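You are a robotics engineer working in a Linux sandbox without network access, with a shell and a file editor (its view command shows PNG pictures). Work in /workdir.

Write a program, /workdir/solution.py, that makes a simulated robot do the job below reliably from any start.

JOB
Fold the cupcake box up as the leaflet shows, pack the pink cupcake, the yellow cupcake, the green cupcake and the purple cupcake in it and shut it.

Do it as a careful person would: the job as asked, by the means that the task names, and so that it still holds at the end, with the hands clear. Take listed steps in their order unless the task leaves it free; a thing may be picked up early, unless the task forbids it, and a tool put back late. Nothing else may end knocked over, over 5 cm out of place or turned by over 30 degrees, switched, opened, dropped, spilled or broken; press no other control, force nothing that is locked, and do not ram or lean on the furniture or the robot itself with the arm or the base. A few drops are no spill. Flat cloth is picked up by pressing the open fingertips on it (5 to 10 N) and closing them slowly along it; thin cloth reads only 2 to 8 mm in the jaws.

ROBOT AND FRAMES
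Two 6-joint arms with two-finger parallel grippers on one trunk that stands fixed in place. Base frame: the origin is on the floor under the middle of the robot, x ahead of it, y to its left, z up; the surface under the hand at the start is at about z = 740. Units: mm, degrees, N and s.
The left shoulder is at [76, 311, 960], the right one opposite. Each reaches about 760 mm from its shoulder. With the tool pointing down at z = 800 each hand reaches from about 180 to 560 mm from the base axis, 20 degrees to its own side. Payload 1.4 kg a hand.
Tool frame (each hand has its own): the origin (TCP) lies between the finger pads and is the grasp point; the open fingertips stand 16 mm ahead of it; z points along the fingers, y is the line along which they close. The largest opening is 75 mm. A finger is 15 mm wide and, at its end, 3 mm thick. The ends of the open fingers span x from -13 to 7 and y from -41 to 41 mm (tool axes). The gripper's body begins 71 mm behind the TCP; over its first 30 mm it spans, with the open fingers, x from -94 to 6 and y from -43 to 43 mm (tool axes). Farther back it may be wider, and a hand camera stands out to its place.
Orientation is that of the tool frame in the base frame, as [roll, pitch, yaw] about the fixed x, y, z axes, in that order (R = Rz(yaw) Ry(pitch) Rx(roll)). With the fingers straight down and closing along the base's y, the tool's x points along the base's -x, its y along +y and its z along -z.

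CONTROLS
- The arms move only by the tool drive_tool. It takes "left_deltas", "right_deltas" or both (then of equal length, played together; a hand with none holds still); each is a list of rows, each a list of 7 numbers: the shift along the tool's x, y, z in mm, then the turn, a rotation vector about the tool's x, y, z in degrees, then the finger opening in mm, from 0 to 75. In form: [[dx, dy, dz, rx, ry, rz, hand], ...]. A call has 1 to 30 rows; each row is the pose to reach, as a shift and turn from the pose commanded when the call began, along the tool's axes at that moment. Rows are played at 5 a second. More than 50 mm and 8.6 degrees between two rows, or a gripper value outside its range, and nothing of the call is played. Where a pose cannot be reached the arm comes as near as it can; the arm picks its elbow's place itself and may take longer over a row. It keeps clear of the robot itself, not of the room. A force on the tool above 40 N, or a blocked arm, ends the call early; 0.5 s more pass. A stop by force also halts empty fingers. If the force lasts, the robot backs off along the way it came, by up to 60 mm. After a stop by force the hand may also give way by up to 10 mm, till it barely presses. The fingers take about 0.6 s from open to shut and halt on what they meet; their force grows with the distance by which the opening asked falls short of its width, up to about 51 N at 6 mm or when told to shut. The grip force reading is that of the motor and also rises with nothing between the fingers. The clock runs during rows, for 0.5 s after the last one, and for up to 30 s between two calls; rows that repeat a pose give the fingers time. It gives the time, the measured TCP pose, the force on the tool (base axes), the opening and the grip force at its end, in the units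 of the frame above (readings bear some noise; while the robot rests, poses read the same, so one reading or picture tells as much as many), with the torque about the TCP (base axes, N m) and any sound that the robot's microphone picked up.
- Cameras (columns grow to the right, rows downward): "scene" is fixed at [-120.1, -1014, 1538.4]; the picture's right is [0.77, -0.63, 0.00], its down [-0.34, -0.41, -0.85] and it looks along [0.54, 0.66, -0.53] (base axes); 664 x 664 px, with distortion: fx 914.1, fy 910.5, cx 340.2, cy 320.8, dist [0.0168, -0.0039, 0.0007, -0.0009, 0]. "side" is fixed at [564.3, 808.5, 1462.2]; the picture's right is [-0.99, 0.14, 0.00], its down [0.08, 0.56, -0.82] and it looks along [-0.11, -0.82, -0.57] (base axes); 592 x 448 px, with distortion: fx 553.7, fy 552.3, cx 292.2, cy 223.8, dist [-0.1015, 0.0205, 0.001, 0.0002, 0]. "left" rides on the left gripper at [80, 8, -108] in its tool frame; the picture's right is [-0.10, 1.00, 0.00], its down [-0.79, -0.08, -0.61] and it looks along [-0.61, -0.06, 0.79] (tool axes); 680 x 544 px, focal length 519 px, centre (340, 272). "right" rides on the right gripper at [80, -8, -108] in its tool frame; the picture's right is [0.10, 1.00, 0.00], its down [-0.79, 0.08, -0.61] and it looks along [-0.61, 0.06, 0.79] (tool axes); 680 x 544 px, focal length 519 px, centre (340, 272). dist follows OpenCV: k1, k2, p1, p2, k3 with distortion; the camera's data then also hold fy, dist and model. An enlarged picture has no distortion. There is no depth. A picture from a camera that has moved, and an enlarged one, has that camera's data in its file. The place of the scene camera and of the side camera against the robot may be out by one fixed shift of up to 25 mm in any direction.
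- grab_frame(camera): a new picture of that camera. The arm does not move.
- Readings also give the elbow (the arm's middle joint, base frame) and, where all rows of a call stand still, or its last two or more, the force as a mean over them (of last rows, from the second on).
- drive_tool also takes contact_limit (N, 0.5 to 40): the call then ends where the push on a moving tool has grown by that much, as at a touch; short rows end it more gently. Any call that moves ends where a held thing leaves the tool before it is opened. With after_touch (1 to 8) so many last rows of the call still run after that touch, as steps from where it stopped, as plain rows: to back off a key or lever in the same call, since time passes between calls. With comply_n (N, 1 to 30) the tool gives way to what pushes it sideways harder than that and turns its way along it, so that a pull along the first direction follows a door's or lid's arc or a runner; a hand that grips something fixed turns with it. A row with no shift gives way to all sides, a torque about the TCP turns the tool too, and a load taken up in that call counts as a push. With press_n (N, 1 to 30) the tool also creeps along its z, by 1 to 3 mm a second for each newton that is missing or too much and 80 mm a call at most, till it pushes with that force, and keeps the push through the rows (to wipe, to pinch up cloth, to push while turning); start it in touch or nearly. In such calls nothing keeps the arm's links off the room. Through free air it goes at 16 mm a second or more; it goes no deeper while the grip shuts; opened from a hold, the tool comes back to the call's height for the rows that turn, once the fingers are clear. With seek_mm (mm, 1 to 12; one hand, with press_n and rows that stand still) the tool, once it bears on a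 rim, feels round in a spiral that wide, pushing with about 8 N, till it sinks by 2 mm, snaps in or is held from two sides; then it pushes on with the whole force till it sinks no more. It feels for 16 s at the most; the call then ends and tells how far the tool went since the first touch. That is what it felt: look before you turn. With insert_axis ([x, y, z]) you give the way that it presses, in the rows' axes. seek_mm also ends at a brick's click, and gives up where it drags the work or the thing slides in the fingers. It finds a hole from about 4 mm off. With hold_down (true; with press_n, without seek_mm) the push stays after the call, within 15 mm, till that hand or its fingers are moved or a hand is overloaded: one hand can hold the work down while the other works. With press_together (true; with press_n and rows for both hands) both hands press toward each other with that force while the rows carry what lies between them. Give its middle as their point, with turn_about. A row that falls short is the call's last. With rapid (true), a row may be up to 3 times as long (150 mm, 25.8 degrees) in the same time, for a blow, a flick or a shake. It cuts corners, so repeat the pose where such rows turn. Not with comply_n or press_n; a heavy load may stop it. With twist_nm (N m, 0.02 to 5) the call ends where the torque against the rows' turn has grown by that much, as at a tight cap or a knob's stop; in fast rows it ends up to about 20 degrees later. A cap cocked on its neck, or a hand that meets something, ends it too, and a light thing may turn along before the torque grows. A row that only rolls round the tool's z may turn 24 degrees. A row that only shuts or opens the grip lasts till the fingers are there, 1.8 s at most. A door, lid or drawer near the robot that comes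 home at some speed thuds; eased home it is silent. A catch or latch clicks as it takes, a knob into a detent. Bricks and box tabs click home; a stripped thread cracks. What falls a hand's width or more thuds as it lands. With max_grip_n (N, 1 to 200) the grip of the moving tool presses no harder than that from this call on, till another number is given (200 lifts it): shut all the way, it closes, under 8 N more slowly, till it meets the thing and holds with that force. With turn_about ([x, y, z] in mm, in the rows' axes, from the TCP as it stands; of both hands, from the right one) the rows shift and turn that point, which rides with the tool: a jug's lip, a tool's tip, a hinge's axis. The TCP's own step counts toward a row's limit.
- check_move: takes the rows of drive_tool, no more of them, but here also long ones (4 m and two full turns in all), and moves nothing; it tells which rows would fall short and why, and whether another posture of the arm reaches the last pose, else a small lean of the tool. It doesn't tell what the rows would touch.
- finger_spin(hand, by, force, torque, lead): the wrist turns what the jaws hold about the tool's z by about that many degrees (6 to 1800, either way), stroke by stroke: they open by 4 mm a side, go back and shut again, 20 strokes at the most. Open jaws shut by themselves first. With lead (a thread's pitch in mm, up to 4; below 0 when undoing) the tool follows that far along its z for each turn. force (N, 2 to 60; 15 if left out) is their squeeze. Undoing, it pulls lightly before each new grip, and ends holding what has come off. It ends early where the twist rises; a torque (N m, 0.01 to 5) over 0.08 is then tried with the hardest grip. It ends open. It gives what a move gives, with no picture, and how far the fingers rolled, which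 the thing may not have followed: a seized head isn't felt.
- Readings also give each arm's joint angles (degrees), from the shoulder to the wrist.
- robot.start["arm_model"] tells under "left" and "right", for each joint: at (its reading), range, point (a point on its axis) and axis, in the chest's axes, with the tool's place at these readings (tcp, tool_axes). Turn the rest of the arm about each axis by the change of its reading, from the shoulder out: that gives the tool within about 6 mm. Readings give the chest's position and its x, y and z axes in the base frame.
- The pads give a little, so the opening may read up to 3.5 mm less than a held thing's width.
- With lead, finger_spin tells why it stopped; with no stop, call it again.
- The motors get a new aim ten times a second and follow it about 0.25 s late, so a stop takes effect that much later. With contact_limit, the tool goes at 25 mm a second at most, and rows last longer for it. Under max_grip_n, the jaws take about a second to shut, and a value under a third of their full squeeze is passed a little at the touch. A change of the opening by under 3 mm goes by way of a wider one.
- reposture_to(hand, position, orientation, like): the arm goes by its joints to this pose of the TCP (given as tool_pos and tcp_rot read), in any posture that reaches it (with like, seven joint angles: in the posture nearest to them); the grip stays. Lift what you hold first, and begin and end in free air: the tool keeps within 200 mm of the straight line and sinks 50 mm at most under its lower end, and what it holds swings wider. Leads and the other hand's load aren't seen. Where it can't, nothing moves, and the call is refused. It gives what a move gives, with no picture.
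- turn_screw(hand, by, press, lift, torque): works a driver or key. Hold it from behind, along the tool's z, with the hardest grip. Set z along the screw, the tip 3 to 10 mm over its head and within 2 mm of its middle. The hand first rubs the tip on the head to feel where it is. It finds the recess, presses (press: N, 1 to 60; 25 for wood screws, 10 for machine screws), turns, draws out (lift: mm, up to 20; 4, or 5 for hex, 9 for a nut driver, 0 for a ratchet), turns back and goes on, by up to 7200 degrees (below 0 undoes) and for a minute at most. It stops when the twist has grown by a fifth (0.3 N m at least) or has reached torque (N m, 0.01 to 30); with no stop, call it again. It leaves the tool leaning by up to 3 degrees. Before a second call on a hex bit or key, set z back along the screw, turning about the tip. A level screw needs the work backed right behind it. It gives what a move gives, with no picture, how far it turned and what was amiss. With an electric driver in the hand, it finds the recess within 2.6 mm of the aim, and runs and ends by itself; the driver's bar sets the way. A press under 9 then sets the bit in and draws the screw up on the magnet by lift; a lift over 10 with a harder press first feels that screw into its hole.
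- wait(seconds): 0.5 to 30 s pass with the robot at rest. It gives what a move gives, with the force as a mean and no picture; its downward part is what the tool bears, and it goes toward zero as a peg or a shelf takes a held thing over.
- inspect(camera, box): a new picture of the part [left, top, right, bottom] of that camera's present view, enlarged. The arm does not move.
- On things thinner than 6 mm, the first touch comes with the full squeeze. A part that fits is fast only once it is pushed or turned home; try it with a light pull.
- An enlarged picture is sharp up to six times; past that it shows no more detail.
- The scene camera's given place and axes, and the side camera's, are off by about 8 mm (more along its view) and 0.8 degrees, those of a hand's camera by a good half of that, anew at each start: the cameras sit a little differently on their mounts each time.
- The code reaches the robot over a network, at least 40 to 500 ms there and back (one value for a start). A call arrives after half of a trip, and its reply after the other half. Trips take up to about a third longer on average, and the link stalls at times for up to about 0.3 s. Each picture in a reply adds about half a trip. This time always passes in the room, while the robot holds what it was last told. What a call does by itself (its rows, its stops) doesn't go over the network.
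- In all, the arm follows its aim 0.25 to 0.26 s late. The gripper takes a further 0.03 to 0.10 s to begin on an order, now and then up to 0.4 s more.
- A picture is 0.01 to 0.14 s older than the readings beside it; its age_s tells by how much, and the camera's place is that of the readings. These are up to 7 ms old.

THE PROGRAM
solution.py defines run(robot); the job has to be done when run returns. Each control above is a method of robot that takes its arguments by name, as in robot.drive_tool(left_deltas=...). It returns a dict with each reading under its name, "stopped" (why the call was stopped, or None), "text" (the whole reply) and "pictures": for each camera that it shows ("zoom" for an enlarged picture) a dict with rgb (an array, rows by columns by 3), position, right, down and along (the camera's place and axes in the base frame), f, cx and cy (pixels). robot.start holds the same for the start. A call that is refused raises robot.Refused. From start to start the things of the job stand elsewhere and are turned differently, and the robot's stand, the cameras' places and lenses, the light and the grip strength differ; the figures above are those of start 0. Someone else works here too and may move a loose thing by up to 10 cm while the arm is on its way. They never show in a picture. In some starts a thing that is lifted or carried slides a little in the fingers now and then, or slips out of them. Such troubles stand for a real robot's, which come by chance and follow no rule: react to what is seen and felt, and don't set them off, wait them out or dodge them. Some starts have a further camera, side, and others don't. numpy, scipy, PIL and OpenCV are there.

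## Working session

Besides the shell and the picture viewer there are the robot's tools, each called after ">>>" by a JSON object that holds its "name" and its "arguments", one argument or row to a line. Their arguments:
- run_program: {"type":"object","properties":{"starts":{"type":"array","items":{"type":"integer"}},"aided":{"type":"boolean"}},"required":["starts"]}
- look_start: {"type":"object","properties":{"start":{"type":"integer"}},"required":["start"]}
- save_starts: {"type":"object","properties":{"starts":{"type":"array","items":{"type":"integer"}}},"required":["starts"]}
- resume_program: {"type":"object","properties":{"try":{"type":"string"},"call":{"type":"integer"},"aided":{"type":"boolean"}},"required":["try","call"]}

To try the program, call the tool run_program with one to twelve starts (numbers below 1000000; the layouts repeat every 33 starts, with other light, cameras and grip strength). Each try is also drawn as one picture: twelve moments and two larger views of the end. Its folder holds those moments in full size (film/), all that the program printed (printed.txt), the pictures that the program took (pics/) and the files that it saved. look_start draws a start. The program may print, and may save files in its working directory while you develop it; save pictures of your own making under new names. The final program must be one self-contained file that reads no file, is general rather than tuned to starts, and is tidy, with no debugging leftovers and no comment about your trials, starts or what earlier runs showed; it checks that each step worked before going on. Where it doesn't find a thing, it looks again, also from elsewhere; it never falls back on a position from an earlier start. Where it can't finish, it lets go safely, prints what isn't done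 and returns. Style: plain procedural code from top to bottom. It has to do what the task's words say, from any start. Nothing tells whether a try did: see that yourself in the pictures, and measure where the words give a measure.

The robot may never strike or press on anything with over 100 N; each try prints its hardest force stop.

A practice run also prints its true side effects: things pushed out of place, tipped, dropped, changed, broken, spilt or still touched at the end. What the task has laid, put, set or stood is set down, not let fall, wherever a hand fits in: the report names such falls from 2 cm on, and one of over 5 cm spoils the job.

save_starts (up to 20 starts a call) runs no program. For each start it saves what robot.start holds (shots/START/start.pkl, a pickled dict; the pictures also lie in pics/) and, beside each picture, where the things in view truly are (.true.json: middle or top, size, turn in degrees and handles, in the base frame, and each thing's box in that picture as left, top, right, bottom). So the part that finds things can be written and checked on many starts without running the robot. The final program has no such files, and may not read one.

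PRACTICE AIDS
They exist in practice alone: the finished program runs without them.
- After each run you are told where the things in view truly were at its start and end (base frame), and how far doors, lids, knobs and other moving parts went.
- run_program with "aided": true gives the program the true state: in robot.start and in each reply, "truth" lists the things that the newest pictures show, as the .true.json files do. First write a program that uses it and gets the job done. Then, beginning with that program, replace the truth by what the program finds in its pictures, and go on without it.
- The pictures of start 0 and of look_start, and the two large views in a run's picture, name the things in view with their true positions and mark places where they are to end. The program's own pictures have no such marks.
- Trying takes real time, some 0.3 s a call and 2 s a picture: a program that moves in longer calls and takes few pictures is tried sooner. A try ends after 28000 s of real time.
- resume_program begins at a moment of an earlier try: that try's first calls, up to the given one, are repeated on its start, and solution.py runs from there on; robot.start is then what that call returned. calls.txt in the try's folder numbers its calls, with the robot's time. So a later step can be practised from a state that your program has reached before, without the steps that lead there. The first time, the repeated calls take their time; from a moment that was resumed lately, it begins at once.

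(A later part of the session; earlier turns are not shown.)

```bash
cd /workdir && cat src/f_job.py src/g_run.py
```

```text
# ---------------------------------------------------------------- the first look round

def calibration_poses(hand, place, count=6):
    """Poses, far apart in the joints, from which a hand's camera sees much of the blank's outline."""
    B = place_pose(place)
    outline = apply(B, np.vstack([points for name, (points, _) in EDGES.items() if name not in ("base", "back", "lid")]))[::5]
    poses = np.vstack([viewpoints(hand, apply(B, [0, y, 0]), d) for y in (-120, 0, 120, 240) for d in (300, 380, 480)])
    tips, balls = tip_of(poses), arm_balls(hand, joints_at(hand, poses))
    poses = poses[(tips[:, 2] > TABLE_Z + 110) & (tips[:, 1] * SIDE[hand] > -160) & (tips[:, 0] > 225) & (room_around(balls).min(-1) > 30.0)]
    C = poses @ ARM[hand]["mount"]
    local = np.einsum("nji,nkj->nki", C[:, :3, :3], outline[None] - C[:, None, :3, 3])
    u, v = (np.abs(local[..., 0]) / np.maximum(local[..., 2], 1.0), local[..., 1] / np.maximum(local[..., 2], 1.0))
    shown = (u < 0.61) & (v > -0.49) & (v < 0.24) & ~((v > -0.19) & (u > 0.22) & (u < 0.52 + v))
    merit = np.minimum(shown.mean(1), 0.6) - (tip_of(poses)[:, 2] - TABLE_Z) / 1000.0
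    poses = poses[np.argsort(-merit)[:(merit > merit.max() - 0.2).sum()]]
    q, chosen = joint_angles(hand, poses), [0]
    while len(chosen) < count:
        chosen.append(int(np.linalg.norm((q[:, None] - q[chosen]) * [1, 1, 1, 1, 1, 0.5], axis=-1).min(1).argmax()))
    return poses[sorted(chosen, key=lambda i: q[i, 5])]


def sight_blank(view, place):
    """The camera's pose in the blank's frame, or None if the blank does not fit this view."""
    found = find_blank([view], place, 110.0, place[2] + np.arange(-10, 11, 2))[0]
    fitted = dict(view)
    return inverse(place_pose(found)) @ fitted["C"] if fit_camera(fitted, found) else None


def spot_blank(robot):
    """Finds the flat blank, from other places if the first views do not show it. Returns the views."""
    views = []
    for target in (BOX["place"][:2], (450, -300), (450, 200), (600, 0)):
        for hand in SIDE:
            park(robot, hand, np.array([*target, TABLE_Z], float))
        views += [grab(robot, camera) for camera in CAMERAS]
        BOX["place"], fit = find_blank(views)
        log("blank", BOX["place"], "%.2f" % fit)
        if fit > 0.45:
            return views
    raise Trouble("the flat box is not to be seen")


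def survey(robot):
    """Finds the blank, the table and the cupcakes, and uses the blank to learn how the arms and cameras truly stand."""
    BOX["place"], BOX["angles"] = WORK * [1, 1, 0], dict.fromkeys(CREASES, 0.0)
    first = [view_of(picture, camera) for camera, picture in CAMERAS.items() if camera not in ARM]
    for _ in range(3):
        views = spot_blank(robot)
        map_table(first + views, BOX["place"])
        sightings, tips = {}, {}
        for hand in SIDE:
            own = []
            for T in calibration_poses(hand, BOX["place"]):
                try:
                    travel(robot, hand, step(T, OPEN))
                except Trouble as trouble:
                    print("While looking round,", trouble)
                own.append(grab(robot, hand))
            park(robot, hand)
            ARM[hand]["fingers"], tips[hand] = find_fingers(own)
            views += own
            for view in views:
                if view["camera"] == hand and tips[hand] is not None:
                    view["seen"] &= ~ARM[hand]["fingers"]
            sightings[hand] = [(view, C) for view in own for C in [sight_blank(view, BOX["place"])] if C is not None]
        log("sightings", [len(own) for own in sightings.values()])
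        fixed = [view for view in views if view["camera"] not in ARM]
        again = [grab(robot, view["camera"]) for view in first]
        if way_length(find_blank(fixed)[0], find_blank(again)[0]) < 25.0 and min(map(len, sightings.values())) >= 3:
            break
    else:
        raise Trouble("the cameras could not be matched to the flat box")
    BOX["place"] = calibrate(sightings, tips, BOX["place"])
    for camera in {view["camera"] for view in first}:
        view = enlarge(robot, camera, surroundings(60.0))
        C = view and sight_blank(view, BOX["place"])
        log(camera, C is not None)
        if C is not None:
            FIXED[camera] = place_pose(BOX["place"]) @ C @ inverse(view["given"])
    views += first + again
    for view in views:
        view["C"] = true_camera(view["camera"], view["given"])
    map_table(views, BOX["place"])
    for colour in FROSTING:
        spot = find_cake(views, colour)
        if spot is None:
            spot_cake(robot, colour)
        else:
            CAKES[colour] = spot
    map_table(views, BOX["place"])


# ---------------------------------------------------------------- the job

TILT = 55.0
UNDER_TRAY = [(x, y, 0) for x in (-70, 70) for y in (-90, 75)]
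UPRIGHT = 87.0  # a side wall that leans out more holds its ears too high for the front wall to roll over them


def let_go(robot):
    """Opens each hand that is at work and draws it back along its fingers."""
    for hand in SIDE:
        if ARM[hand]["watches"] is None:
            T, opening = tool_pose(hand), min(OPEN, jaw_gap(hand) + 20.0)
            try:
                drive(robot, hand, [step(T, opening)], rest=3, max_grip_n=200)
                drive(robot, hand, [step(raised(hand, T @ shift(-UP * 60.0), 0.0), opening)], 0.3)
            except Trouble as trouble:
                print("While letting go,", trouble)


def give_up(robot):
    let_go(robot)
    for hand in SIDE:
        try:
            make_way(robot, hand)
        except Trouble as trouble:
            print("While clearing the hands,", trouble)


def persist(robot, tries, done, act, *arguments):
    """Acts, and looks at the result, till it is as it should be."""
    BOX["shunned"] = []
    for _ in range(tries):
        if done():
            return
        try:
            act(robot, *arguments)
        except Trouble as trouble:
            print("Trying again:", trouble); log("TROUBLE", trouble); say("state", "left", "right")
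            BOX["shunned"].append(BOX["goal"])
            doubt_all()
            let_go(robot)
        look(robot)
    if not done():
        raise Trouble("it did not work in %d tries" % tries)


def bring(robot, make, *arguments, resting=((-60, 0, 0), (60, 0, 0)), then=(), states=(), suits=()):
    """Moves the box to where a task, and if it can be those that follow it, are easy. Returns the task."""
    log("==", make.__name__, arguments, "t%.0f" % D.get("t", 0))
    for goes in range(4):
        task = make(*arguments); began = _time.time()
        needs = [off_the_robot(box_state(), *states)]
        merit, way = best_place([*then, task], np.array(resting), [*needs, *suits])
        if then and merit < -4.0 or suits and way is None:
            plain = best_place([task], np.array(resting), needs)
            way = plain[1] if way is None or plain[0] > merit + 6.0 else way
        log("   place", BOX["place"].round(), "->", way is not None and np.round(way).tolist(), "%.1fs" % (_time.time() - began))
        if way is None:
            raise Trouble("there is no room to work on the box")
        BOX["goal"] = way[-1] if way else BOX["place"]
        for goal in way:
            carry(robot, goal, 5.0)
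        task = make(*arguments)
        if not way or best_way([stacked(motions) for motions in task], place_pose(BOX["place"]), SIDE)[0] > 0.0:
            return task
        BOX["shunned"] += [BOX["goal"]] * (goes > 0)
    raise Trouble("the box does not go where it should")


def across(name, *distances):
    return [PANELS[name]["crease"] + PANELS[name]["out"] * distance for distance in distances]


def at_angle(angle, make, name, *arguments):
    """The task as it will be when this panel stands at the angle."""
    now, BOX["angles"][name] = BOX["angles"][name], angle
    task = make(name, *arguments)
    BOX["angles"][name] = now
    return task


def raise_flap(robot, name):
    """The next step in standing a flap up: its crease is broken, then it is folded up, then it is folded over."""
    angle, top = BOX["angles"][name], 95.0 if name == "flap" else 104.0
    missed, BOX["forked"] = BOX["forked"] == name and angle < 16.0, None
    if angle < 9.0 or missed:
        by_wall = bool(walls_to_hold())
        task = bring(robot, tilt_task if by_wall else lever_task, name, TILT, resting=across(name, 0, 30),
                     then=[at_angle(18.0, fold_task, name, top)], states=tipped(name, TILT))
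        perform(robot, task, 2.0, 0.5 if by_wall else 0.25, early=by_wall)
        expect(name, 18.0)
    elif angle < 45.0:
        task, BOX["forked"] = bring(robot, fold_task, name, top, resting=across(name, -10, 10)), name
        perform(robot, task, 0.0 if name == "flap" else 5.0, feel=angle < 25.0)
        expect(name, 44.0 if name == "flap" else 58.0)
    else:
        over = 155.0 if name in SIDES and name not in BOX["squeezed"] else 172.0
        perform(robot, bring(robot, squeeze_task, name, over, resting=across(name, -45, 0)), 10.0, 0.3)
        BOX["squeezed"].append(name)
        expect(name, rest_after(over) + 4.0)


def turn_ear(robot, name):
    perform(robot, bring(robot, ear_task, name, 155.0), 10.0)
    expect(name, 92.0)


def roll_front(robot):
    """The next step in closing the front: its crease is broken, it is rolled over the ears, and its tabs are pressed home."""
    angles = BOX["angles"]
    if angles["front"] < 5.0:
        perform(robot, bring(robot, tilt_task, "front", 28.5, resting=across("front", 0, 30), states=tipped("front", 28.5)), 2.0, early=True)
        expect("front", 13.0)
    elif angles["front"] < 75.0:
        BOX["clicks"] = 0
        perform(robot, bring(robot, roll_task), 0.0, 0.3, feel=angles["front"] < 15.0)
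        for name, angle in (("front", 90.0), ("rim", 75.0), ("inner", 105.0)):
            expect(name, angle)
    elif BOX.pop("unseated", False):
        perform(robot, bring(robot, seat_task))
    else:
        perform(robot, bring(robot, rim_task, -76.0, 25.0), 1.0)
        BOX["latched"], BOX["unseated"] = BOX["clicks"] > 0, True
        for name in ("front", "rim", "inner"):
            expect(name, 90.0)
        if BOX["latched"]:
            BOX["held"] = {"front", "rim", "inner", "left front ear", "right front ear"}
            BOX["angles"].update(dict.fromkeys(BOX["held"], 90.0))


def ready_lid(robot):
    """The next step in easing the lid: the back wall's crease is broken, and then the lid's."""
    if BOX["angles"]["back"] < 8.0:
        perform(robot, bring(robot, raise_task, 50.0, states=[box_state(back=25.0), box_state(back=50.0)]), 2.0)
        expect("back", 15.0)
    else:
        perform(robot, bring(robot, bend_task, states=[box_state(back=angle) for angle in (25.0, 40.0, 55.0)]), 3.0, 0.3)
        expect("back", 41.0)
        expect("lid", 10.0)


def pack_next(robot):
    """Puts the first cupcake that is not yet packed into a free place in the tray, or a later one that is in its way."""
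    slots = apply(place_pose(BOX["place"]), SLOTS)
    gaps = np.linalg.norm((slots[:, None] - list(CAKES.values()))[..., :2], axis=-1).min(1)
    goal = slots[gaps.clip(max=44.0).argmax()]
    left_out = [colour for colour in FROSTING if not packed(colour)]
    transfer(robot, max(left_out, key=lambda colour: min(-1.5, best_transfer(CAKES[colour], goal, other_cakes(colour))[0])), goal)


def close_lid(robot):
    if BOX["angles"]["lid"] < 80.0:
        BOX["pressed"] = False
        shut_lid(robot, bring(robot, shut_task, resting=UNDER_TRAY))
        for name, angle in (("back", 88.0), ("lid", 92.0), ("flap", 86.0)):
            expect(name, angle)
    else:
        perform(robot, bring(robot, rim_task, -71.0, 8.0), 1.0)
        BOX["pressed"] = True


def move_aside(robot, colour):
    for _ in SIDE:
        spot = spot_aside(colour); log("aside", colour, CAKES[colour], spot)
        if spot is None:
            break
        transfer(robot, colour, spot)
    BOX["aside"].add(colour)


def make_room(robot):
    for colour in sorted(CAKES, key=lambda colour: -CAKES[colour][1]):
        try:
            persist(robot, 3, lambda: colour in BOX["aside"], move_aside, colour)
        except Trouble as trouble:
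            print("The %s cupcake stays where it is:" % colour, trouble); log("TROUBLE stays", colour)


def stands(name, best, least):
    """Whether a panel is at the best angle or, if squeezing it again and again does not get it there, at the least."""
    return BOX["angles"][name] >= max(least, best - max(0, BOX["squeezed"].count(name) - 2))


def leaning_sides():
    """The side walls that are not yet upright; one that has been may sag a little."""
    BOX["upright"] |= {name for name in SIDES if stands(name, UPRIGHT, UPRIGHT - 3.0)}
    return [name for name in SIDES if name not in BOX["upright"] or BOX["angles"][name] < UPRIGHT - 4.0]


def raise_side(robot):
    """The next step in standing the side walls up: one is raised far enough to lift the box by, then the other is done."""
    low, high = sorted(SIDES, key=BOX["angles"].get)
    if BOX["angles"][high] < 9.0:
        name = max(SIDES, key=lambda name: best_place([lever_task(name, TILT)], np.array(across(name, 0, 30)), [off_the_robot(*tipped(name, TILT))])[0])
    elif BOX["angles"][low] < 45.0:
        name = high if BOX["angles"][high] < 45.0 else low
    else:
        name = min(leaning_sides(), key=lambda name: cost_of(squeeze_task(name, 155.0)))
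    raise_flap(robot, name)


def fold_sides(robot):
    persist(robot, 22, lambda: not leaning_sides(), raise_side)


def fold_ears(robot):
    ears = list(EARS)
    while ears:
        ears.sort(key=lambda name: cost_of(ear_task(name, 155.0)))
        name = ears.pop(0)
        persist(robot, 6, lambda: BOX["angles"][name] >= 85.0, turn_ear, name)


def fold_front(robot):
    persist(robot, 14, lambda: BOX.get("latched"), roll_front)


def work_on_lid(robot):
    """The next step in readying the lid. The wings are folded over last, so that nothing bends them back again."""
    angles = BOX["angles"]
    flat = [name for name in WINGS if angles[name] < 45.0]
    leaning = [name for name in WINGS if not stands(name, 92.5 if angles["back"] < 8.0 else 89.5, 89.5)]
    ears = [name for name in EARS if "back" in name and angles[name] < 82.0 and angles["back"] < 8.0]
    if flat:
        raise_flap(robot, min(flat, key=lambda name: (angles[name] < 9.0, cost_of(tilt_task(name, TILT)))))
    elif angles["flap"] < 35.0:
        raise_flap(robot, "flap")
    elif ears:
        turn_ear(robot, ears[0])
    elif leaning:
        raise_flap(robot, min(leaning, key=lambda name: cost_of(squeeze_task(name, 172.0))))
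    else:
        ready_lid(robot)


def fold_lid(robot):
    persist(robot, 24, lambda: BOX["angles"]["back"] > 28.0 and min(map(BOX["angles"].get, WINGS)) >= 89.5, work_on_lid)


def ready_tray(robot):
    bring(robot, shut_task, resting=UNDER_TRAY, suits=[suits_packing])
    BOX["loading"] = True


def pack_cakes(robot):
    persist(robot, 4, lambda: BOX["loading"], ready_tray)
    persist(robot, 10, lambda: all(map(packed, FROSTING)), pack_next)


def shut_box(robot):
    """Shuts the lid. It stays down only if its flap is tucked in behind the front wall."""
    CAKES.clear()
    persist(robot, 5, lambda: BOX.get("pressed") and BOX["angles"]["lid"] > 80.0, close_lid)


STAGES = [("find the box and the cupcakes", survey), ("make room", make_room), ("fold the sides up", fold_sides),
          ("turn the ears in", fold_ears), ("roll the front wall", fold_front), ("fold the lid's wings and flap", fold_lid),
          ("pack the cupcakes", pack_cakes), ("shut the box", shut_box)]


def run(robot):
    start_arms(robot)
    for i, (_, stage) in enumerate(STAGES):
        try:
            stage(robot)
        except Exception as trouble:
            print("Stopped because %s. Not done: %s." % (trouble, "; ".join(what for what, _ in STAGES[i:])))
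            give_up(robot)
            return
    print("The box is folded, packed and shut.")
```

```bash
cd /workdir && cat src/f_act.py
```

```text
# ---------------------------------------------------------------- motions at the box

GRIPS = [(slant, camera) for slant in (-22, -10, 5, 20, 35) for camera in (1, -1)]
LENGTH = {name: float(((panel["outline"] - panel["crease"]) @ panel["out"]).max()) for name, panel in PANELS.items()}


BOUNDS = {name: (panel["outline"].min(0) - UP * CARD / 2, panel["outline"].max(0) + UP * CARD / 2) for name, panel in PANELS.items()}
# Balls (tool x, y from the pad, z, radius) that cover a finger.
BLADE = np.array([[x, thick / 2, z, radius] for z, thick, radius in ((10, 4, 5), (0, 5, 5), (-10, 6, 5), (-20, 9, 6), (-31, 13, 7), (-44, 18, 9), (-60, 24, 12))
                  for x in np.linspace(6.5 - radius, z - 22.5 + 1.4 * radius, 2 + (10 - z) // 15)])


def box_state(move=np.eye(4), **changes):
    return move, {**BOX["angles"], **changes}


def clearance(motions, states, touched=(), phases=slice(None), cakes=()):
    """How far the hand keeps off the cakes and off the box in each of its states; the fingers may meet the touched panels."""
    T, opening = stacked([motion[phases] for motion in motions])[:2]
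    fingers = [(BLADE[:, :3] + Y * opening[..., None, None] / 2) * [1, side, 1] for side in (1, -1)]
    body = np.broadcast_to(HULL[:-1], opening.shape + HULL[:-1].shape)
    points = np.concatenate([body, *fingers], -2) @ np.swapaxes(T[..., :3, :3], -1, -2) + T[..., None, :3, 3]
    radii = np.r_[RADII[:len(HULL) - 1], BLADE[:, 3], BLADE[:, 3]]
    gaps = np.full(len(motions), 99.0)
    for cake in cakes:
        gaps = np.minimum(gaps, (np.linalg.norm(points - cake - UP * CAKE, axis=-1) - radii - CAKE).min((1, 2)))
    for move, angles in states:
        for name, (low, high) in BOUNDS.items():
            frame = move @ folded(name, angles)
            local = apply(inverse(frame), points)
            gap = np.linalg.norm(np.maximum(np.maximum(low - local, local - high), 0.0), axis=-1) - radii
            lying = frame[2, 2] > 0.98 and apply(frame, high)[2] < 15.0
            gaps = np.minimum(gaps, gap[..., :len(HULL) - 1 if lying or name in touched else None].min((1, 2)))
    return gaps


def clear_of(motions, *states_and_limits):
    """The motions that keep off the box, or else those that come nearest to it."""
    gaps = clearance(motions, *states_and_limits)
    log("   best gap %.0f" % gaps.max()) if gaps.max() < 0 else None
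    return [motion for motion, gap in zip(motions, gaps) if gap >= min(5.0, gaps.max() - 2.0)]


def crease_frame(name, angles=None):
    """A frame on a panel's crease: x is the way out when the panel lies flat, z the way that it folds."""
    panel = PANELS[name]
    frame = pose(np.stack([panel["out"], -panel["axis"], UP], 1), panel["crease"])
    return folded(panel["parent"], angles or BOX["angles"]) @ frame


def framed(frame, motion):
    return [moved(frame, phase) for phase in motion]


def ray(angle):
    return X * cos(angle) + UP * sin(angle)


def finger_step(point, lean, grip, opening, force=NO_FORCE, finger=1):
    """A step, in a crease's frame, with the end of the outer (1) or inner (-1) finger's pad at the point.

    The tool leans outwards; grip gives its slant along the crease, towards its camera, and the camera's side."""
    back, (slant, camera) = ray(90.0 - lean), grip
    T = tool(point + back * 6.5 * abs(sin(slant)), -back * cos(slant) - Y * camera * sin(slant), Y * camera)
    sign = finger * np.sign(T[0, 1])
    return step(shift(-sign * opening / 2 * T[:3, 1]) @ T, opening, force, sign)


def rest_after(angle):
    """About where a crease springs back to after it was folded this far."""
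    return 0.56 * angle - 6.0


def fold_motion(length, angle, top, grip):
    """Slips a finger under a raised flap, pinches it and turns it about its crease."""
    lean = float(np.clip(70.0 - angle, 90.0 - top, 45.0))
    back, level = ray(90.0 - lean), 90.0 - lean
    clearance = np.clip(length * sin(angle) / 3.0 - 1.0, 1.5, 4.0)
    held = min(20.0, (length * sin(angle) - 3.0 * sin(lean) - clearance) / cos(lean) / cos(level - angle))

    def fork(opening, offset=NO_FORCE):
        point = length * ray(angle) + 1.5 * ray(angle - 90.0) - back * held * cos(level - angle)
        return finger_step(point + offset, lean, grip, opening)

    def pinch(a, opening=0.0, force=0.0, lift=0.0):
        return finger_step((length - held) * ray(a) + opening / 2 * ray(a - 90.0) + UP * lift, 90.0 - a, grip, opening, -UP * force)

    rest = rest_after(top) + 10.0
    return [[fork(30.0, X * 22.0 + back * 50.0 + UP * 5.0), fork(30.0, X * 22.0 + back * 12.0)],
            [fork(30.0, X * 22.0), fork(30.0, -X)],
            [fork(opening) for opening in (24.0, 18.0, 13.0, 9.0, 5.0, 0.0)],
            [pinch(a, force=4.0) for a in np.linspace(level, top, 5)],
            [pinch((top + rest) / 2, force=1.0), pinch(rest), pinch(rest, 36.0), pinch(rest, 36.0, lift=50.0)]]


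def fold_task(name, top):
    frame = crease_frame(name) @ shift(-X * 6.0)
    motions = [framed(frame, fold_motion(LENGTH[name], BOX["angles"][name], top, grip)) for grip in GRIPS[:8]]
    return [clear_of(motions, [box_state(**{name: 0.0})])]


def straddle(grip, height, lean, opening, inside, force=NO_FORCE):
    """A step with the jaws astride the front wall, the inner finger this far inside it."""
    return finger_step(np.array([-inside - 3.0, 0.0, height]) + 3.0 * ray(-lean), lean, grip, opening, force, -1)


def seat_phases(grip):
    """The jaws close on both front walls; then they hold lightly and slide down, which puts the tabs into their slots."""
    return [[straddle(grip, 17.0, 0.0, 22.0, 20.5, -UP * 3.0), straddle(grip, 24.0, 0.0, 0.0, 3.3, -UP * 2.0)],
            [straddle(grip, 12.0, 0.0, 0.0, 3.3, -UP * 14.0), straddle(grip, 12.0, 0.0, 0.0, 3.3)],
            [straddle(grip, 12.0, 0.0, 25.0, 15.8), straddle(grip, 15.0, 0.0, OPEN, 60.0), straddle(grip, 90.0, 0.0, OPEN, 60.0)]]


def roll_motion(angle, bent, grip):
    """Stands the front wall up and rolls the inner wall over the ears.

    While the two are in line, the inner finger does it; if the inner wall is bent over, the outer one stands the wall up."""
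    def push(point, lean, opening, force=NO_FORCE):
        return finger_step(point + 3.0 * ray(-lean), lean, grip, opening, force, -1)

    def under(a, offset=NO_FORCE, force=0.0):
        return push(112.0 * ray(a) + 3.5 * ray(a - 90.0) - held * ray(40.0) + offset, 50.0, 0.0, force * ray(a + 90.0))

    def behind(a, offset=NO_FORCE, force=0.0, radius=42.0, lean=46.0, opening=OPEN):
        return finger_step(radius * ray(a) + 1.5 * ray(a - 90.0) + offset, lean, grip, opening, force * ray(a + 105.0))

    held = min(22.0, (112.0 * sin(angle) - 8.0) / sin(40.0))
    down = [straddle(grip, *state, -UP * 6.0 - X) for state in ((48.0, 25.0, 46.0, 40.0), (35.0, 12.0, 40.0, 38.0), (20.0, 0.0, 33.0, 32.0))]
    if not bent:
        start = [[under(angle, X * 25.0 + ray(40.0) * 40.0 + UP * 20.0)], [under(angle, X * 25.0), under(angle, -X * 2.0)]]
        work = [under(a, force=2.5) for a in np.linspace(angle, max(angle, 40.0), 3)[1:]]
        work += [push(92.0 * ray(a) + 1.5 * ray(a - 90.0), lean, opening, 2.5 * ray(a + 90.0))
                 for a, lean, opening in ((56.0, 46.0, 0.0), (73.0, 42.0, 0.0), (90.0, 42.0, 45.0))]
        work += [push(np.array([-3.0, 0.0, 55.0]) + 38.0 * ray(a), 42.0, opening, 3.5 * ray(a + 90.0) - X)
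                 for a, opening in ((120.0, 50.0), (150.0, 55.0), (178.0, 60.0))]
    else:
        start = [[behind(angle, X * 10.0 + ray(44.0) * 70.0)], [behind(angle, X * 9.0), behind(angle)]]
        work = [behind((angle + 90.0) / 2, force=3.0), behind(90.0, force=6.0)]
        work += [behind(90.0, NO_FORCE, 6.0, *state) for state in ((42.0, 30.0, 48.0), (31.0, 20.0, 44.0), (23.0, 8.0, 42.0))]
        work += [straddle(grip, 32.0, 0.0, 25.0, 23.5, -UP * 3.0 - X * 2.0), straddle(grip, 32.0, 0.0, 0.0, 3.3, -UP * 2.0)]
        return [*start, [], work, work[-1:], [], [], *seat_phases(grip)[1:]]
    return [*start, [], work, [], down, *seat_phases(grip)]


def roll_task():
    angles = BOX["angles"]
    bent = angles["rim"] + angles["inner"] >= 45.0 and angles["front"] >= 35.0
    places = [(0, 120), (0, 170)] if bent else [(x, y) for x in (-30, 0, 30) for y in (18, 28, 38)]
    return [[framed(crease_frame("front"), roll_motion(angles["front"], bent, grip)) for grip in GRIPS[2:8]],
            clear_of([motion for x, y in places for motion in press_motions([x, y, CARD], -UP * 18.0, 0.35)], [box_state()])]


def seat_task():
    return [[framed(crease_frame("front"), [[straddle(grip, 90.0, 0.0, 60.0, 45.0)], [straddle(grip, 40.0, 0.0, 60.0, 45.0)], [], [], [],
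                                            [straddle(grip, 18.0, 0.0, 50.0, 40.0)], *seat_phases(grip)]) for grip in GRIPS[2:8]]]


def squeeze_motion(length, angle, top, grip):
    """Folds a standing wall over: the inner finger holds the floor down while the outer one closes on the wall and presses it."""
    inside = min(69.0 - length * cos(angle), 62.0)
    top = min(top, 125.0 + math.degrees(math.asin(min(1.0, (inside - 8.0) * cos(35.0) / length))))

    def thumb(lean, opening, offset=NO_FORCE, force=0.0):
        return finger_step(np.array([-inside, 0.0, CARD / 2]) + offset, -lean, grip, opening, -UP * force - X * 5.5 * (opening < 45.0), -1)

    def gap(a, lean):
        if a < 90.0 + lean:
            return (inside + length * cos(a)) * cos(lean) + length * sin(a) * sin(lean) + 1.5
        return (inside * sin(a) + 1.5 - 1.5 * cos(a)) / sin(a - lean)

    leans = {a: min(np.interp(a, [min(angle, 70.0), 112.0], [0.0, 35.0]), bearing([inside + 0.78 * length * cos(a), 0.78 * length * sin(a)]))
             for a in np.linspace(angle, top, 10)}
    return [[thumb(0.0, OPEN, X * 6.0 + UP * (length + 25.0)), thumb(0.0, OPEN, X * 6.0 + UP * 14.0)],
            [thumb(0.0, OPEN, UP * 8.0 - X * 2.0), thumb(0.0, OPEN, -UP * 5.0), thumb(0.0, OPEN, force=18.0)], [],
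            [thumb(lean, min(OPEN, gap(a, lean) - 1.5), force=18.0) for a, lean in leans.items()],
            [thumb(35.0, opening, force=13.0) for opening in np.linspace(gap(top, 35.0), 50.0, 4)[1:]]
            + [thumb(10.0, OPEN, force=10.0), thumb(5.0, OPEN), thumb(5.0, OPEN, X * 15.0 + UP * (length + 25.0))]]


def squeeze_task(name, top):
    """Folds a side wall or a wing over. A lid that is off the table is pressed down flat on the way."""
    flat = {"back": 0.0, "lid": 0.0}
    frame = crease_frame(name, flat)
    motions = [framed(frame, squeeze_motion(LENGTH[name], BOX["angles"][name], top, grip)) for grip in GRIPS[2:]]
    return [clear_of(motions, [box_state(**flat, **{name: 0.0})])]


def pinch_pose(point, way, slant, camera):
    """The tool reaching along way over a flat panel's edge, with its tips at the point and a finger on either face."""
    return tool(point, rot(UP * slant * camera) @ way, np.cross(UP, way) * camera)


def pinch_motion(poses, back=(), opening=40.0, aside=0.0, force=NO_FORCE):
    """Pinches a panel with the tool at the first pose, takes it through the rest (with a force) and back, and lets go.

    While it is free, the panel's edge stands aside along the tool's y."""
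    first, last = (T @ shift(Y * aside) for T in (poses[0], [*poses, *back][-1]))
    return [[step(first @ shift(-UP * 50.0), opening)], [step(first, opening)], [step(poses[0], 0.0)],
            [step(T, 0.0, force * i / (len(poses) - 1)) for i, T in enumerate(poses)][1:],
            [step(T, 0.0) for T in back] + [step(last, opening), step(last @ shift(-UP * 50.0), opening)]]


def wall_motion(wall, along, grip, moves, angles, undo, force):
    """Takes a standing wall by its top, and the box through these moves with the wall at these angles."""
    poses = [M @ folded(wall, {**BOX["angles"], wall: a}) @ wall_pinch(wall, along, *grip) for M, a in zip(moves, angles)]
    aside = apply(inverse(poses[0]) @ folded(wall, BOX["angles"]), tip_of(wall_pinch(wall, along, *grip, 5.0)))[1]
    return pinch_motion(poses, poses[::-1] if undo else (), aside=aside, force=force)


def wall_pinch(name, along, slant, camera, depth=20.0):
    panel = PANELS[name]
    middle = panel["crease"] + UP * (3.3 if name == "front" else 0.0)
    return pinch_pose(middle + panel["out"] * (LENGTH[name] - depth) + np.abs(panel["axis"]) * along, -panel["out"], slant, camera)


def walls_to_hold():
    """The walls by which the box can be taken."""
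    angles = BOX["angles"]
    return [name for name in SIDES if 40.0 < angles[name] < 115.0] + ["front"] * (angles["inner"] > 70.0)


def wall_motions(walls, alongs, moves, unfold=0.0, undo=False, force=NO_FORCE):
    motions = []
    for wall in walls:
        angles = (90.0 if wall == "front" else 93.0 if BOX["angles"][wall] > 75.0 else 80.0) - np.linspace(0.0, unfold, len(moves))
        motions += clear_of([wall_motion(wall, along, grip, moves, angles, undo, force) for along in alongs for grip in GRIPS],
                            [box_state()], [wall, "rim", "inner"] + ["left front ear", "right front ear"] * (wall == "front"), slice(3))
    return motions


def press_motions(point, force, along=0.0, leans=(14, 24, 34, 44)):
    """Ways to hold the card down at a point with the shut fingertips; the force leans by a share of the tool's lean."""
    motions = []
    for lean, way in [(0, 0)] + [(lean, way) for lean in leans for way in range(0, 360, 45)]:
        for roll in range(0, 360, 90):
            T = tool(point, -UP * cos(lean) - heading(way) * sin(lean), heading(way + roll))
            T = shift(UP * (np.abs(T[2, :2]) @ [6.5, 3.0])) @ T
            above = [step(shift(UP * height) @ T, 0.0) for height in (65.0, 35.0, 10.0)]
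            push = force + heading(way) * force[2] * sin(lean * along)
            motions.append([above, [step(T, 0.0), step(T, 0.0, push)], [], [], [step(T, 0.0), above[0]]])
    return motions


def drag_motions(moves, points):
    """Ways to slide the flat card through these moves with the shut fingertips pressed on it at one of the points."""
    motions = []
    for point in np.column_stack([points, np.full(len(points), CARD)]):
        path = np.array([apply(move, point) for move in moves])
        pulls = np.gradient(path, axis=0) * 4.0 * (len(path) - 1) / max(np.linalg.norm(np.diff(path, axis=0), axis=1).sum(), 10.0)
        if map_value("table", apply(place_pose(BOX["place"]), path)).min() > 12.0:
            for above, press, _, _, leave in clear_of(press_motions(point, -UP * 7.0, leans=(16, 32)), [box_state()]):
                work = [step(shift(spot - point) @ press[0][0], 0.0, pull - UP * 7.0) for spot, pull in zip(path, pulls)]
                motions.append([above, press, [], work, moved(shift(path[-1] - point), leave)])
    return motions


def rim_task(y, force):
    """Presses on the rolled wall's top, with the fingertips' long side across it and level, or lower on the inside."""
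    motions = press_motions(np.array([0.0, y, 58.0]), -UP * force, leans=(14,))
    return [[motion for motion in motions if abs(motion[1][0][0][1, 0]) > 0.7 and motion[1][0][0][1, 2] < 0.01]]


def hold_flat(name, top, sideways=0.0):
    """Ways to hold a flap on the table, clear of the rest of the box as it is tilted about the flap's crease."""
    panel = PANELS[name]
    point = panel["crease"] + panel["out"] * LENGTH[name] * 0.55 + UP * CARD / 2
    points = [point + [x, -4.0, 0.0] for x in (-58.0, 58.0)] if name == "front" else [point]
    return clear_of([motion for point in points for motion in press_motions(point, -UP * 17.0 - panel["out"] * sideways, 0.35)],
                    tipped(name, top)[1::2])


def lift_motion(length, top, grip):
    """Lifts the edge of a flat part, length beyond the crease, by the friction of the shut tips pushing against it."""
    def at(angle, gap=0.0, height=0.0, push=0.0, down=0.0):
        return finger_step(ray(angle) * (length + 3.0 + gap) + UP * (height - 1.2), -14.0, grip, 0.0, -ray(angle) * push - UP * down)

    arc = [at(a, push=6.5) for a in np.linspace(0.0, top, 8)]
    leave = [at(top * 0.7, push=6.0), at(top * 0.35, push=4.0), at(top * 0.3), at(top * 0.3, 20.0), at(top * 0.3, 20.0, 40.0)]
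    return [[at(0.0, 12.0, 50.0)], [at(0.0, 12.0), at(0.0, 12.0, down=5.0), at(0.0, push=8.5, down=5.0)], [], arc, leave]


def lever_task(name, top):
    """Breaks a side wall's crease: one hand holds the wall down, the other lifts the far edge of the flat card."""
    frame = crease_frame(name) @ turn(NO_FORCE, UP * 180.0)
    length = 2.0 * abs(PANELS[name]["crease"][0]) + LENGTH[name]
    return [[framed(frame, lift_motion(length, top, grip)) for grip in GRIPS[:8]],
            hold_flat(name, top, 3.0)]


def tipped(name, top):
    """The states of the box while it is tilted about a flap's crease."""
    panel = PANELS[name]
    return [box_state(turn(panel["crease"], -panel["axis"] * a), **{name: a}) for a in np.linspace(0.0, top, 6)]


def tilt_task(name, top):
    """Breaks a flap's crease: one hand holds the flap down, the other lifts the box by a standing wall."""
    moves, side = [move for move, _ in tipped(name, top)], name in SIDES
    force = moves[-1][:3, :3] @ (PANELS[name]["out"] * 5.0 + UP * 2.0) * side
    motions = wall_motions(walls_to_hold(), (30, 55) if name == "front" else (-40, 40), moves, 0.7 * top * side, True, force)
    return [motions, hold_flat(name, top)]


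def ear_task(name, top):
    """One hand pinches an ear from above and turns it inwards, the other keeps the box from turning along.

    The first time, that end of the box is lifted a little, so that the ear does not catch on the flat wall beside it."""
    panel, angle = PANELS[name], BOX["angles"][name]
    up, lift = PANELS[panel["parent"]]["out"], turn(-panel["out"] * 81.5, panel["axis"] * 3.5 * (angle < 60.0))
    states = [(angle, 0.0), *((a, np.clip(2.0 - a / 45.0, 0.3, 1.0)) for a in np.linspace(angle, top, 8)), ((top + 90.0) / 2, 0.3), (90.0, 0.0)]
    motions = []
    for slant, camera in GRIPS:
        T = pinch_pose(panel["crease"] + panel["out"] * 42.0 + up * 4.0, -up, slant, camera)
        poses = [between(np.eye(4), lift, share) @ folded(name, {panel["parent"]: 94.0, name: a}) @ T for a, share in states]
        motions.append(pinch_motion(poses[:9], poses[9:], 30.0, force=-up * 1.5))
    places = [(0, 190), (0, 270)] if "front" in name or BOX["angles"]["front"] > 5.0 else [(0, -170), (-50 * up[0], -120), (0, -110)]
    return [clear_of(motions, [box_state()], [name], slice(3, 4)),
            clear_of([motion for x, y in places for motion in press_motions([x, y, CARD], -UP * 10.0)], [box_state()])]


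def raise_task(top):
    """Breaks the back wall's crease: one hand holds the tray down, the other lifts the lid by its flap."""
    angles = [*np.linspace(BOX["angles"]["back"], top, 6), top * 0.7, rest_after(top)]
    motions = []
    for grip in GRIPS:
        poses = [folded("flap", {**BOX["angles"], "back": angle}) @ wall_pinch("flap", 0.0, *grip) for angle in angles]
        motions.append(pinch_motion(poses[:6], poses[6:], 30.0))
    return [motions, clear_of([motion for x in (-25, 25) for motion in press_motions([x, -10.0, CARD], -UP * 14.0, 0.35)], [box_state()])]


def lid_point(back, lid, radius, off=0.0):
    """A point off the lid's outer face, in the frame of the back wall's crease."""
    return LENGTH["back"] * ray(back) + radius * ray(back + lid) + (1.5 + off) * ray(back + lid - 90.0)


def lid_step(back, lid, radius, lean, grip, force=0.0, off=0.0):
    push = force * ray(back + lid + 90.0) - X * 0.5 * (30.0 < lid < 70.0)
    return finger_step(lid_point(back, lid, radius, off) + 3.0 * ray(-lean), lean, grip, 0.0, push, -1)


def bend_motion(back, lid, grip):
    """The shut fingers slip under the lid's end, stand the back wall up against the ears and break the lid's crease."""
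    def under(angle, offset=NO_FORCE, force=0.0):
        point = lid_point(angle, lid, LENGTH["lid"] + 1.5) + 7.0 * ray(-50.0) - held * ray(40.0) + offset
        return finger_step(point, 50.0, grip, 0.0, force * ray(angle + 90.0), -1)

    held = min(22.0, (lid_point(back, lid, LENGTH["lid"])[2] - 6.5) / sin(40.0))
    stand = [under(angle, force=0.8) for angle in np.linspace(back, max(back, 42.0 - lid), 3)[1:]]
    stand += [lid_step(*state, 130.0, 48.0, grip, force) for *state, force in ((65.0, lid, 1.0), (88.0, lid, 1.0), (90.0, 14.0, 2.3), (90.0, 26.0, 1.5))]
    leave = [lid_step(*state, 130.0, 50.0, grip, 0.0, off) for *state, off in ((70.0, 16.0, 0.0), (50.0, 10.0, 0.0), (40.0, 6.0, 15.0))]
    return [[under(back, X * 25.0 + ray(40.0) * 40.0 + UP * 30.0)], [under(back, X * 25.0), under(back, -X * 2.0)], [],
            stand, leave + [step(shift(X * 40.0 + UP * 40.0) @ leave[-1][0], 0.0)]]


def bend_task():
    angles = BOX["angles"]
    holds = [motion for x in (-40, -20, 20, 40) for y in (-30, -15, 0) for motion in press_motions([x, y, CARD], -UP * 16.0, 0.35)]
    return [[framed(crease_frame("back"), bend_motion(angles["back"], angles["lid"], grip)) for grip in GRIPS[:8]],
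            clear_of(holds, [box_state(back=90.0, lid=12.0)])]


def tuck_states(flap):
    """The lid's and its flap's angle while the flap is tucked in, and the force that the flap then takes."""
    states = [(61.0, flap), (63.0, (2.0 * flap + 108.0) / 3.0), (65.0, (flap + 216.0) / 3.0), (67.0, 108.0), (74.0, 106.0), (81.0, 104.0)]
    return [(lid, angle, min(5.0, (angle - flap) / 11.0)) for lid, angle in states]


def shut_motion(back, lid, flap, grip):
    """The shut fingers push the lid over; then one stays on it while the other backs the box up against the tucking hand."""
    def astride(angle, forward=0.0, down=1.2, behind=3.5, height=43.0):
        point = lid_point(90.0, angle, 55.0) + X * 2.0
        span = X * behind + UP * height - point
        return finger_step(point, bearing([span[0], -span[2]]), grip, np.linalg.norm(span), -X * forward - UP * down, -1)

    near = lid_step(back, lid, 130.0, 50.0, grip, off=25.0)
    over = [lid_step(max(back, 62.0), lid + 3.0, 110.0, 50.0, grip, 0.7), lid_step(max(back, 76.0), lid + 10.0, 80.0, 48.0, grip, 0.9),
            lid_step(90.0, max(lid + 10.0, 28.0), 65.0, 45.0, grip, 1.2), lid_step(90.0, max(lid, 56.0), 55.0, 20.0, grip, 1.5)]
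    return [[step(shift(X * 30.0 + UP * 50.0) @ near[0], 0.0)], [near, lid_step(back, lid, 130.0, 50.0, grip, off=4.0)],
            over + [astride(57.0, 0.8, 1.2, 16.0, 66.0), astride(58.0, 0.8, 1.2, 14.0), astride(58.0, 0.8)],
            [astride(angle, 0.8 + 0.6 * force * sin(angle + bent - 90.0)) for angle, bent, force in tuck_states(flap)] + [astride(83.0, 0.5, 4.0)],
            [astride(85.0, 0.0, 5.0, 15.0), astride(85.0, 0.0, 0.0, 15.0), step(shift(UP * 60.0) @ astride(85.0, behind=15.0)[0], OPEN)]]


def tuck_motion(flap, grip):
    """The shut fingers back the front wall up while the lid comes over, and then push the lid's flap in behind it."""
    def at(point, force=NO_FORCE):
        return finger_step(point + X * 3.0, 40.0, grip, 0.0, force, -1)

    def on_flap(lid, angle, force=0.0, off=0.0):
        root = X * (LENGTH["lid"] * sin(lid) - 163.0) + UP * (LENGTH["back"] + LENGTH["lid"] * cos(lid))
        return at(root + 30.0 * ray(90.0 - lid - angle) + (1.5 + off) * ray(180.0 - lid - angle), force * ray(-lid - angle))

    return [[at(X * 40.0 + UP * 100.0), at(X * 15.0 + UP * 42.0)], [at(X * 1.5 + UP * 42.0)],
            [at(X * 45.0 + UP * 50.0), at(X * 55.0 + UP * 150.0), on_flap(58.0, flap, off=18.0)],
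            [on_flap(*state) for state in tuck_states(flap)] + [at(X * 3.0 + UP * 70.0)],
            [at(X * 45.0 + UP * 110.0)]]


def shut_task():
    back, lid, flap = (BOX["angles"][name] for name in ("back", "lid", "flap"))
    return [[framed(crease_frame("back"), shut_motion(back, lid, flap, grip)) for grip in GRIPS[:8]],
            [framed(crease_frame("front"), tuck_motion(flap, grip)) for grip in GRIPS[:8]]]


# ---------------------------------------------------------------- carrying the motions out

def hold_still(robot, seconds):
    while seconds >= 0.5:
        robot.wait(seconds=min(seconds, 30.0))
        seconds -= 30.0


def make_way(robot, hand):
    if ARM[hand]["watches"] is None:
        park(robot, hand)


def lowest(T, opening):
    return apply(T, [[x, side * (opening / 2 + y), 16.0] for x in (-6.5, 6.5) for y in (0.0, 3.0) for side in (-1, 1)])[:, 2].min()


def feel_table(robot, hand, target):
    """Touches the table below a step. Returns how much higher the arm's readings put it than it is."""
    T, opening, _, finger = target
    if map_value("table", tip_of(T)[None])[0] < 25.0:
        return 0.0
    T = shift(UP * (TABLE_Z - lowest(T, opening))) @ T
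    drive(robot, hand, [step(shift(UP * 8.0) @ T, opening)], 0.3)
    drive(robot, hand, [step(T, opening, -UP * 5.0, finger)], 0.12, rest=1); log("   felt %.1f" % (lowest(tool_pose(hand), opening) - TABLE_Z))
    return float(np.clip(lowest(tool_pose(hand), opening) - TABLE_Z + 0.7, -6.0, 6.0))


def perform(robot, task, hold=0.0, pace=0.5, early=False, feel=False):
    """Does a task: the worker comes near, takes hold, works and leaves, while the helper, if any, holds the box down.

    With early the helper lets go first; with feel the worker feels for the table before it slips under the card."""
    hand, (above, near, take, work, leave, *alone), *help = prepare(task)
    helper = OTHER[hand]
    make_way(robot, helper)
    if help:
        make_way(robot, hand)
        travel(robot, helper, help[0][0][0])
        drive(robot, helper, help[0][0][1:], 0.6)
        drive(robot, helper, help[0][1], 0.2); say("hold", helper)
    travel(robot, hand, above[0])
    drive(robot, hand, above[1:], 0.6)
    if feel:
        lift = shift(UP * feel_table(robot, hand, near[0]))
        near, take, work = (moved(lift, phase) for phase in (near, take, work))
    drive(robot, hand, near, 0.18); say("near", hand)
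    if take:
        drive(robot, hand, take, 0.2, rest=3); say("take", hand)
    plans = {hand: work, helper: help[0][3]} if help and help[0][3] else {hand: work}
    drive_together(robot, plans, pace, slips=0 if take else 3); say("work", hand, *[helper] * len(help))
    hold_still(robot, hold)
    if early:
        drive(robot, hand, leave[:1], rest=2)
        drive(robot, helper, help[0][4], 0.3)
    drive(robot, hand, leave, 0.5, slips=3); say("left", hand)
    if help and not early:
        drive(robot, helper, help[0][4], 0.3, slips=3)
    for steps, squeeze in zip(alone, (200, 200, 8, 200)):
        make_way(robot, helper)
        drive(robot, hand, steps, 0.25, rest=4, slips=3, max_grip_n=squeeze); say("alone", hand)
    park(robot, hand)


def shut_lid(robot, task):
    hand, (above, near, over, follow, press), (beside, back_up, reach, tuck, away) = prepare(task)
    helper = OTHER[hand]
    make_way(robot, hand)
    travel(robot, helper, beside[0])
    drive(robot, helper, beside[1:] + back_up, 0.25); say("hold", helper)
    travel(robot, hand, above[0])
    drive(robot, hand, near + over, 0.22, slips=3); say("over", hand)
    if (tip_of(tool_pose(hand)) - tip_of(over[-1][0]))[2] > 7.5:
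        drive(robot, hand, over[-2::-1] + near[::-1], 0.22)
        raise Trouble("the lid does not go down")
    drive(robot, helper, reach, 0.4); say("reach", helper)
    drive_together(robot, {hand: follow, helper: tuck}, 0.15, slips=3); say("tuck", hand, helper)
    drive(robot, helper, away, 0.4)
    drive(robot, hand, press, 0.2, slips=3); say("press", hand)


def carry_tasks(way):
    """Tasks that take the box some of this way, the best first: by a wall that stands, or else by pressing on the card."""
    def slides(part):
        return [inverse(place_pose(here)) @ place_pose(here + part * t) for t in np.linspace(0, 1, 7)]

    here, walls, shares = BOX["place"], walls_to_hold(), (1.0, 0.7, 0.5, 0.3)
    for share in shares if walls else ():
        yield way * share, [wall_motions(walls, (-35, 35), slides(way * share))]
    for share in () if BOX["loading"] else shares:
        moves, straight = slides(way * share), way * share * [1, 1, 0]
        if not walls and abs(way[2] * share) >= 3.0:
            yield way * share, [drag_motions(moves, [(50, -110), (-50, -110), (0, -165)]), drag_motions(moves, [(50, 110), (-50, 110), (0, 200), (0, 275)])]
            yield way * share, [drag_motions(moves, [(105 * side, y) for y in (-110, 0, 110)]) for side in (-1, 1)]
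        if np.linalg.norm(way[:2]) > 25.0 or abs(way[2] * share) < 3.0:
            yield straight, [drag_motions(slides(straight), [(0, 30)])]


def carry(robot, goal, tolerance):
    """Slides the box to a place, in several goes if need be."""
    for goes in range(5):
        way = way_between(BOX["place"], goal)
        if way_length(BOX["place"], goal) < tolerance:
            return
        for part, task in carry_tasks(way):
            if all(task) and best_way([stacked(motions) for motions in task], place_pose(BOX["place"]), SIDE)[0] > 2.0:
                break
        else:
            if goes:
                return
            raise Trouble("the box cannot be moved that way")
        perform(robot, task, pace=0.5 if walls_to_hold() else 0.35)
        BOX["place"] = BOX["place"] + part; wanted = BOX["place"]
        look(robot); log("   carried", len(task), BOX["place"].round(), "for", wanted.round())
        tolerance += 30.0
```

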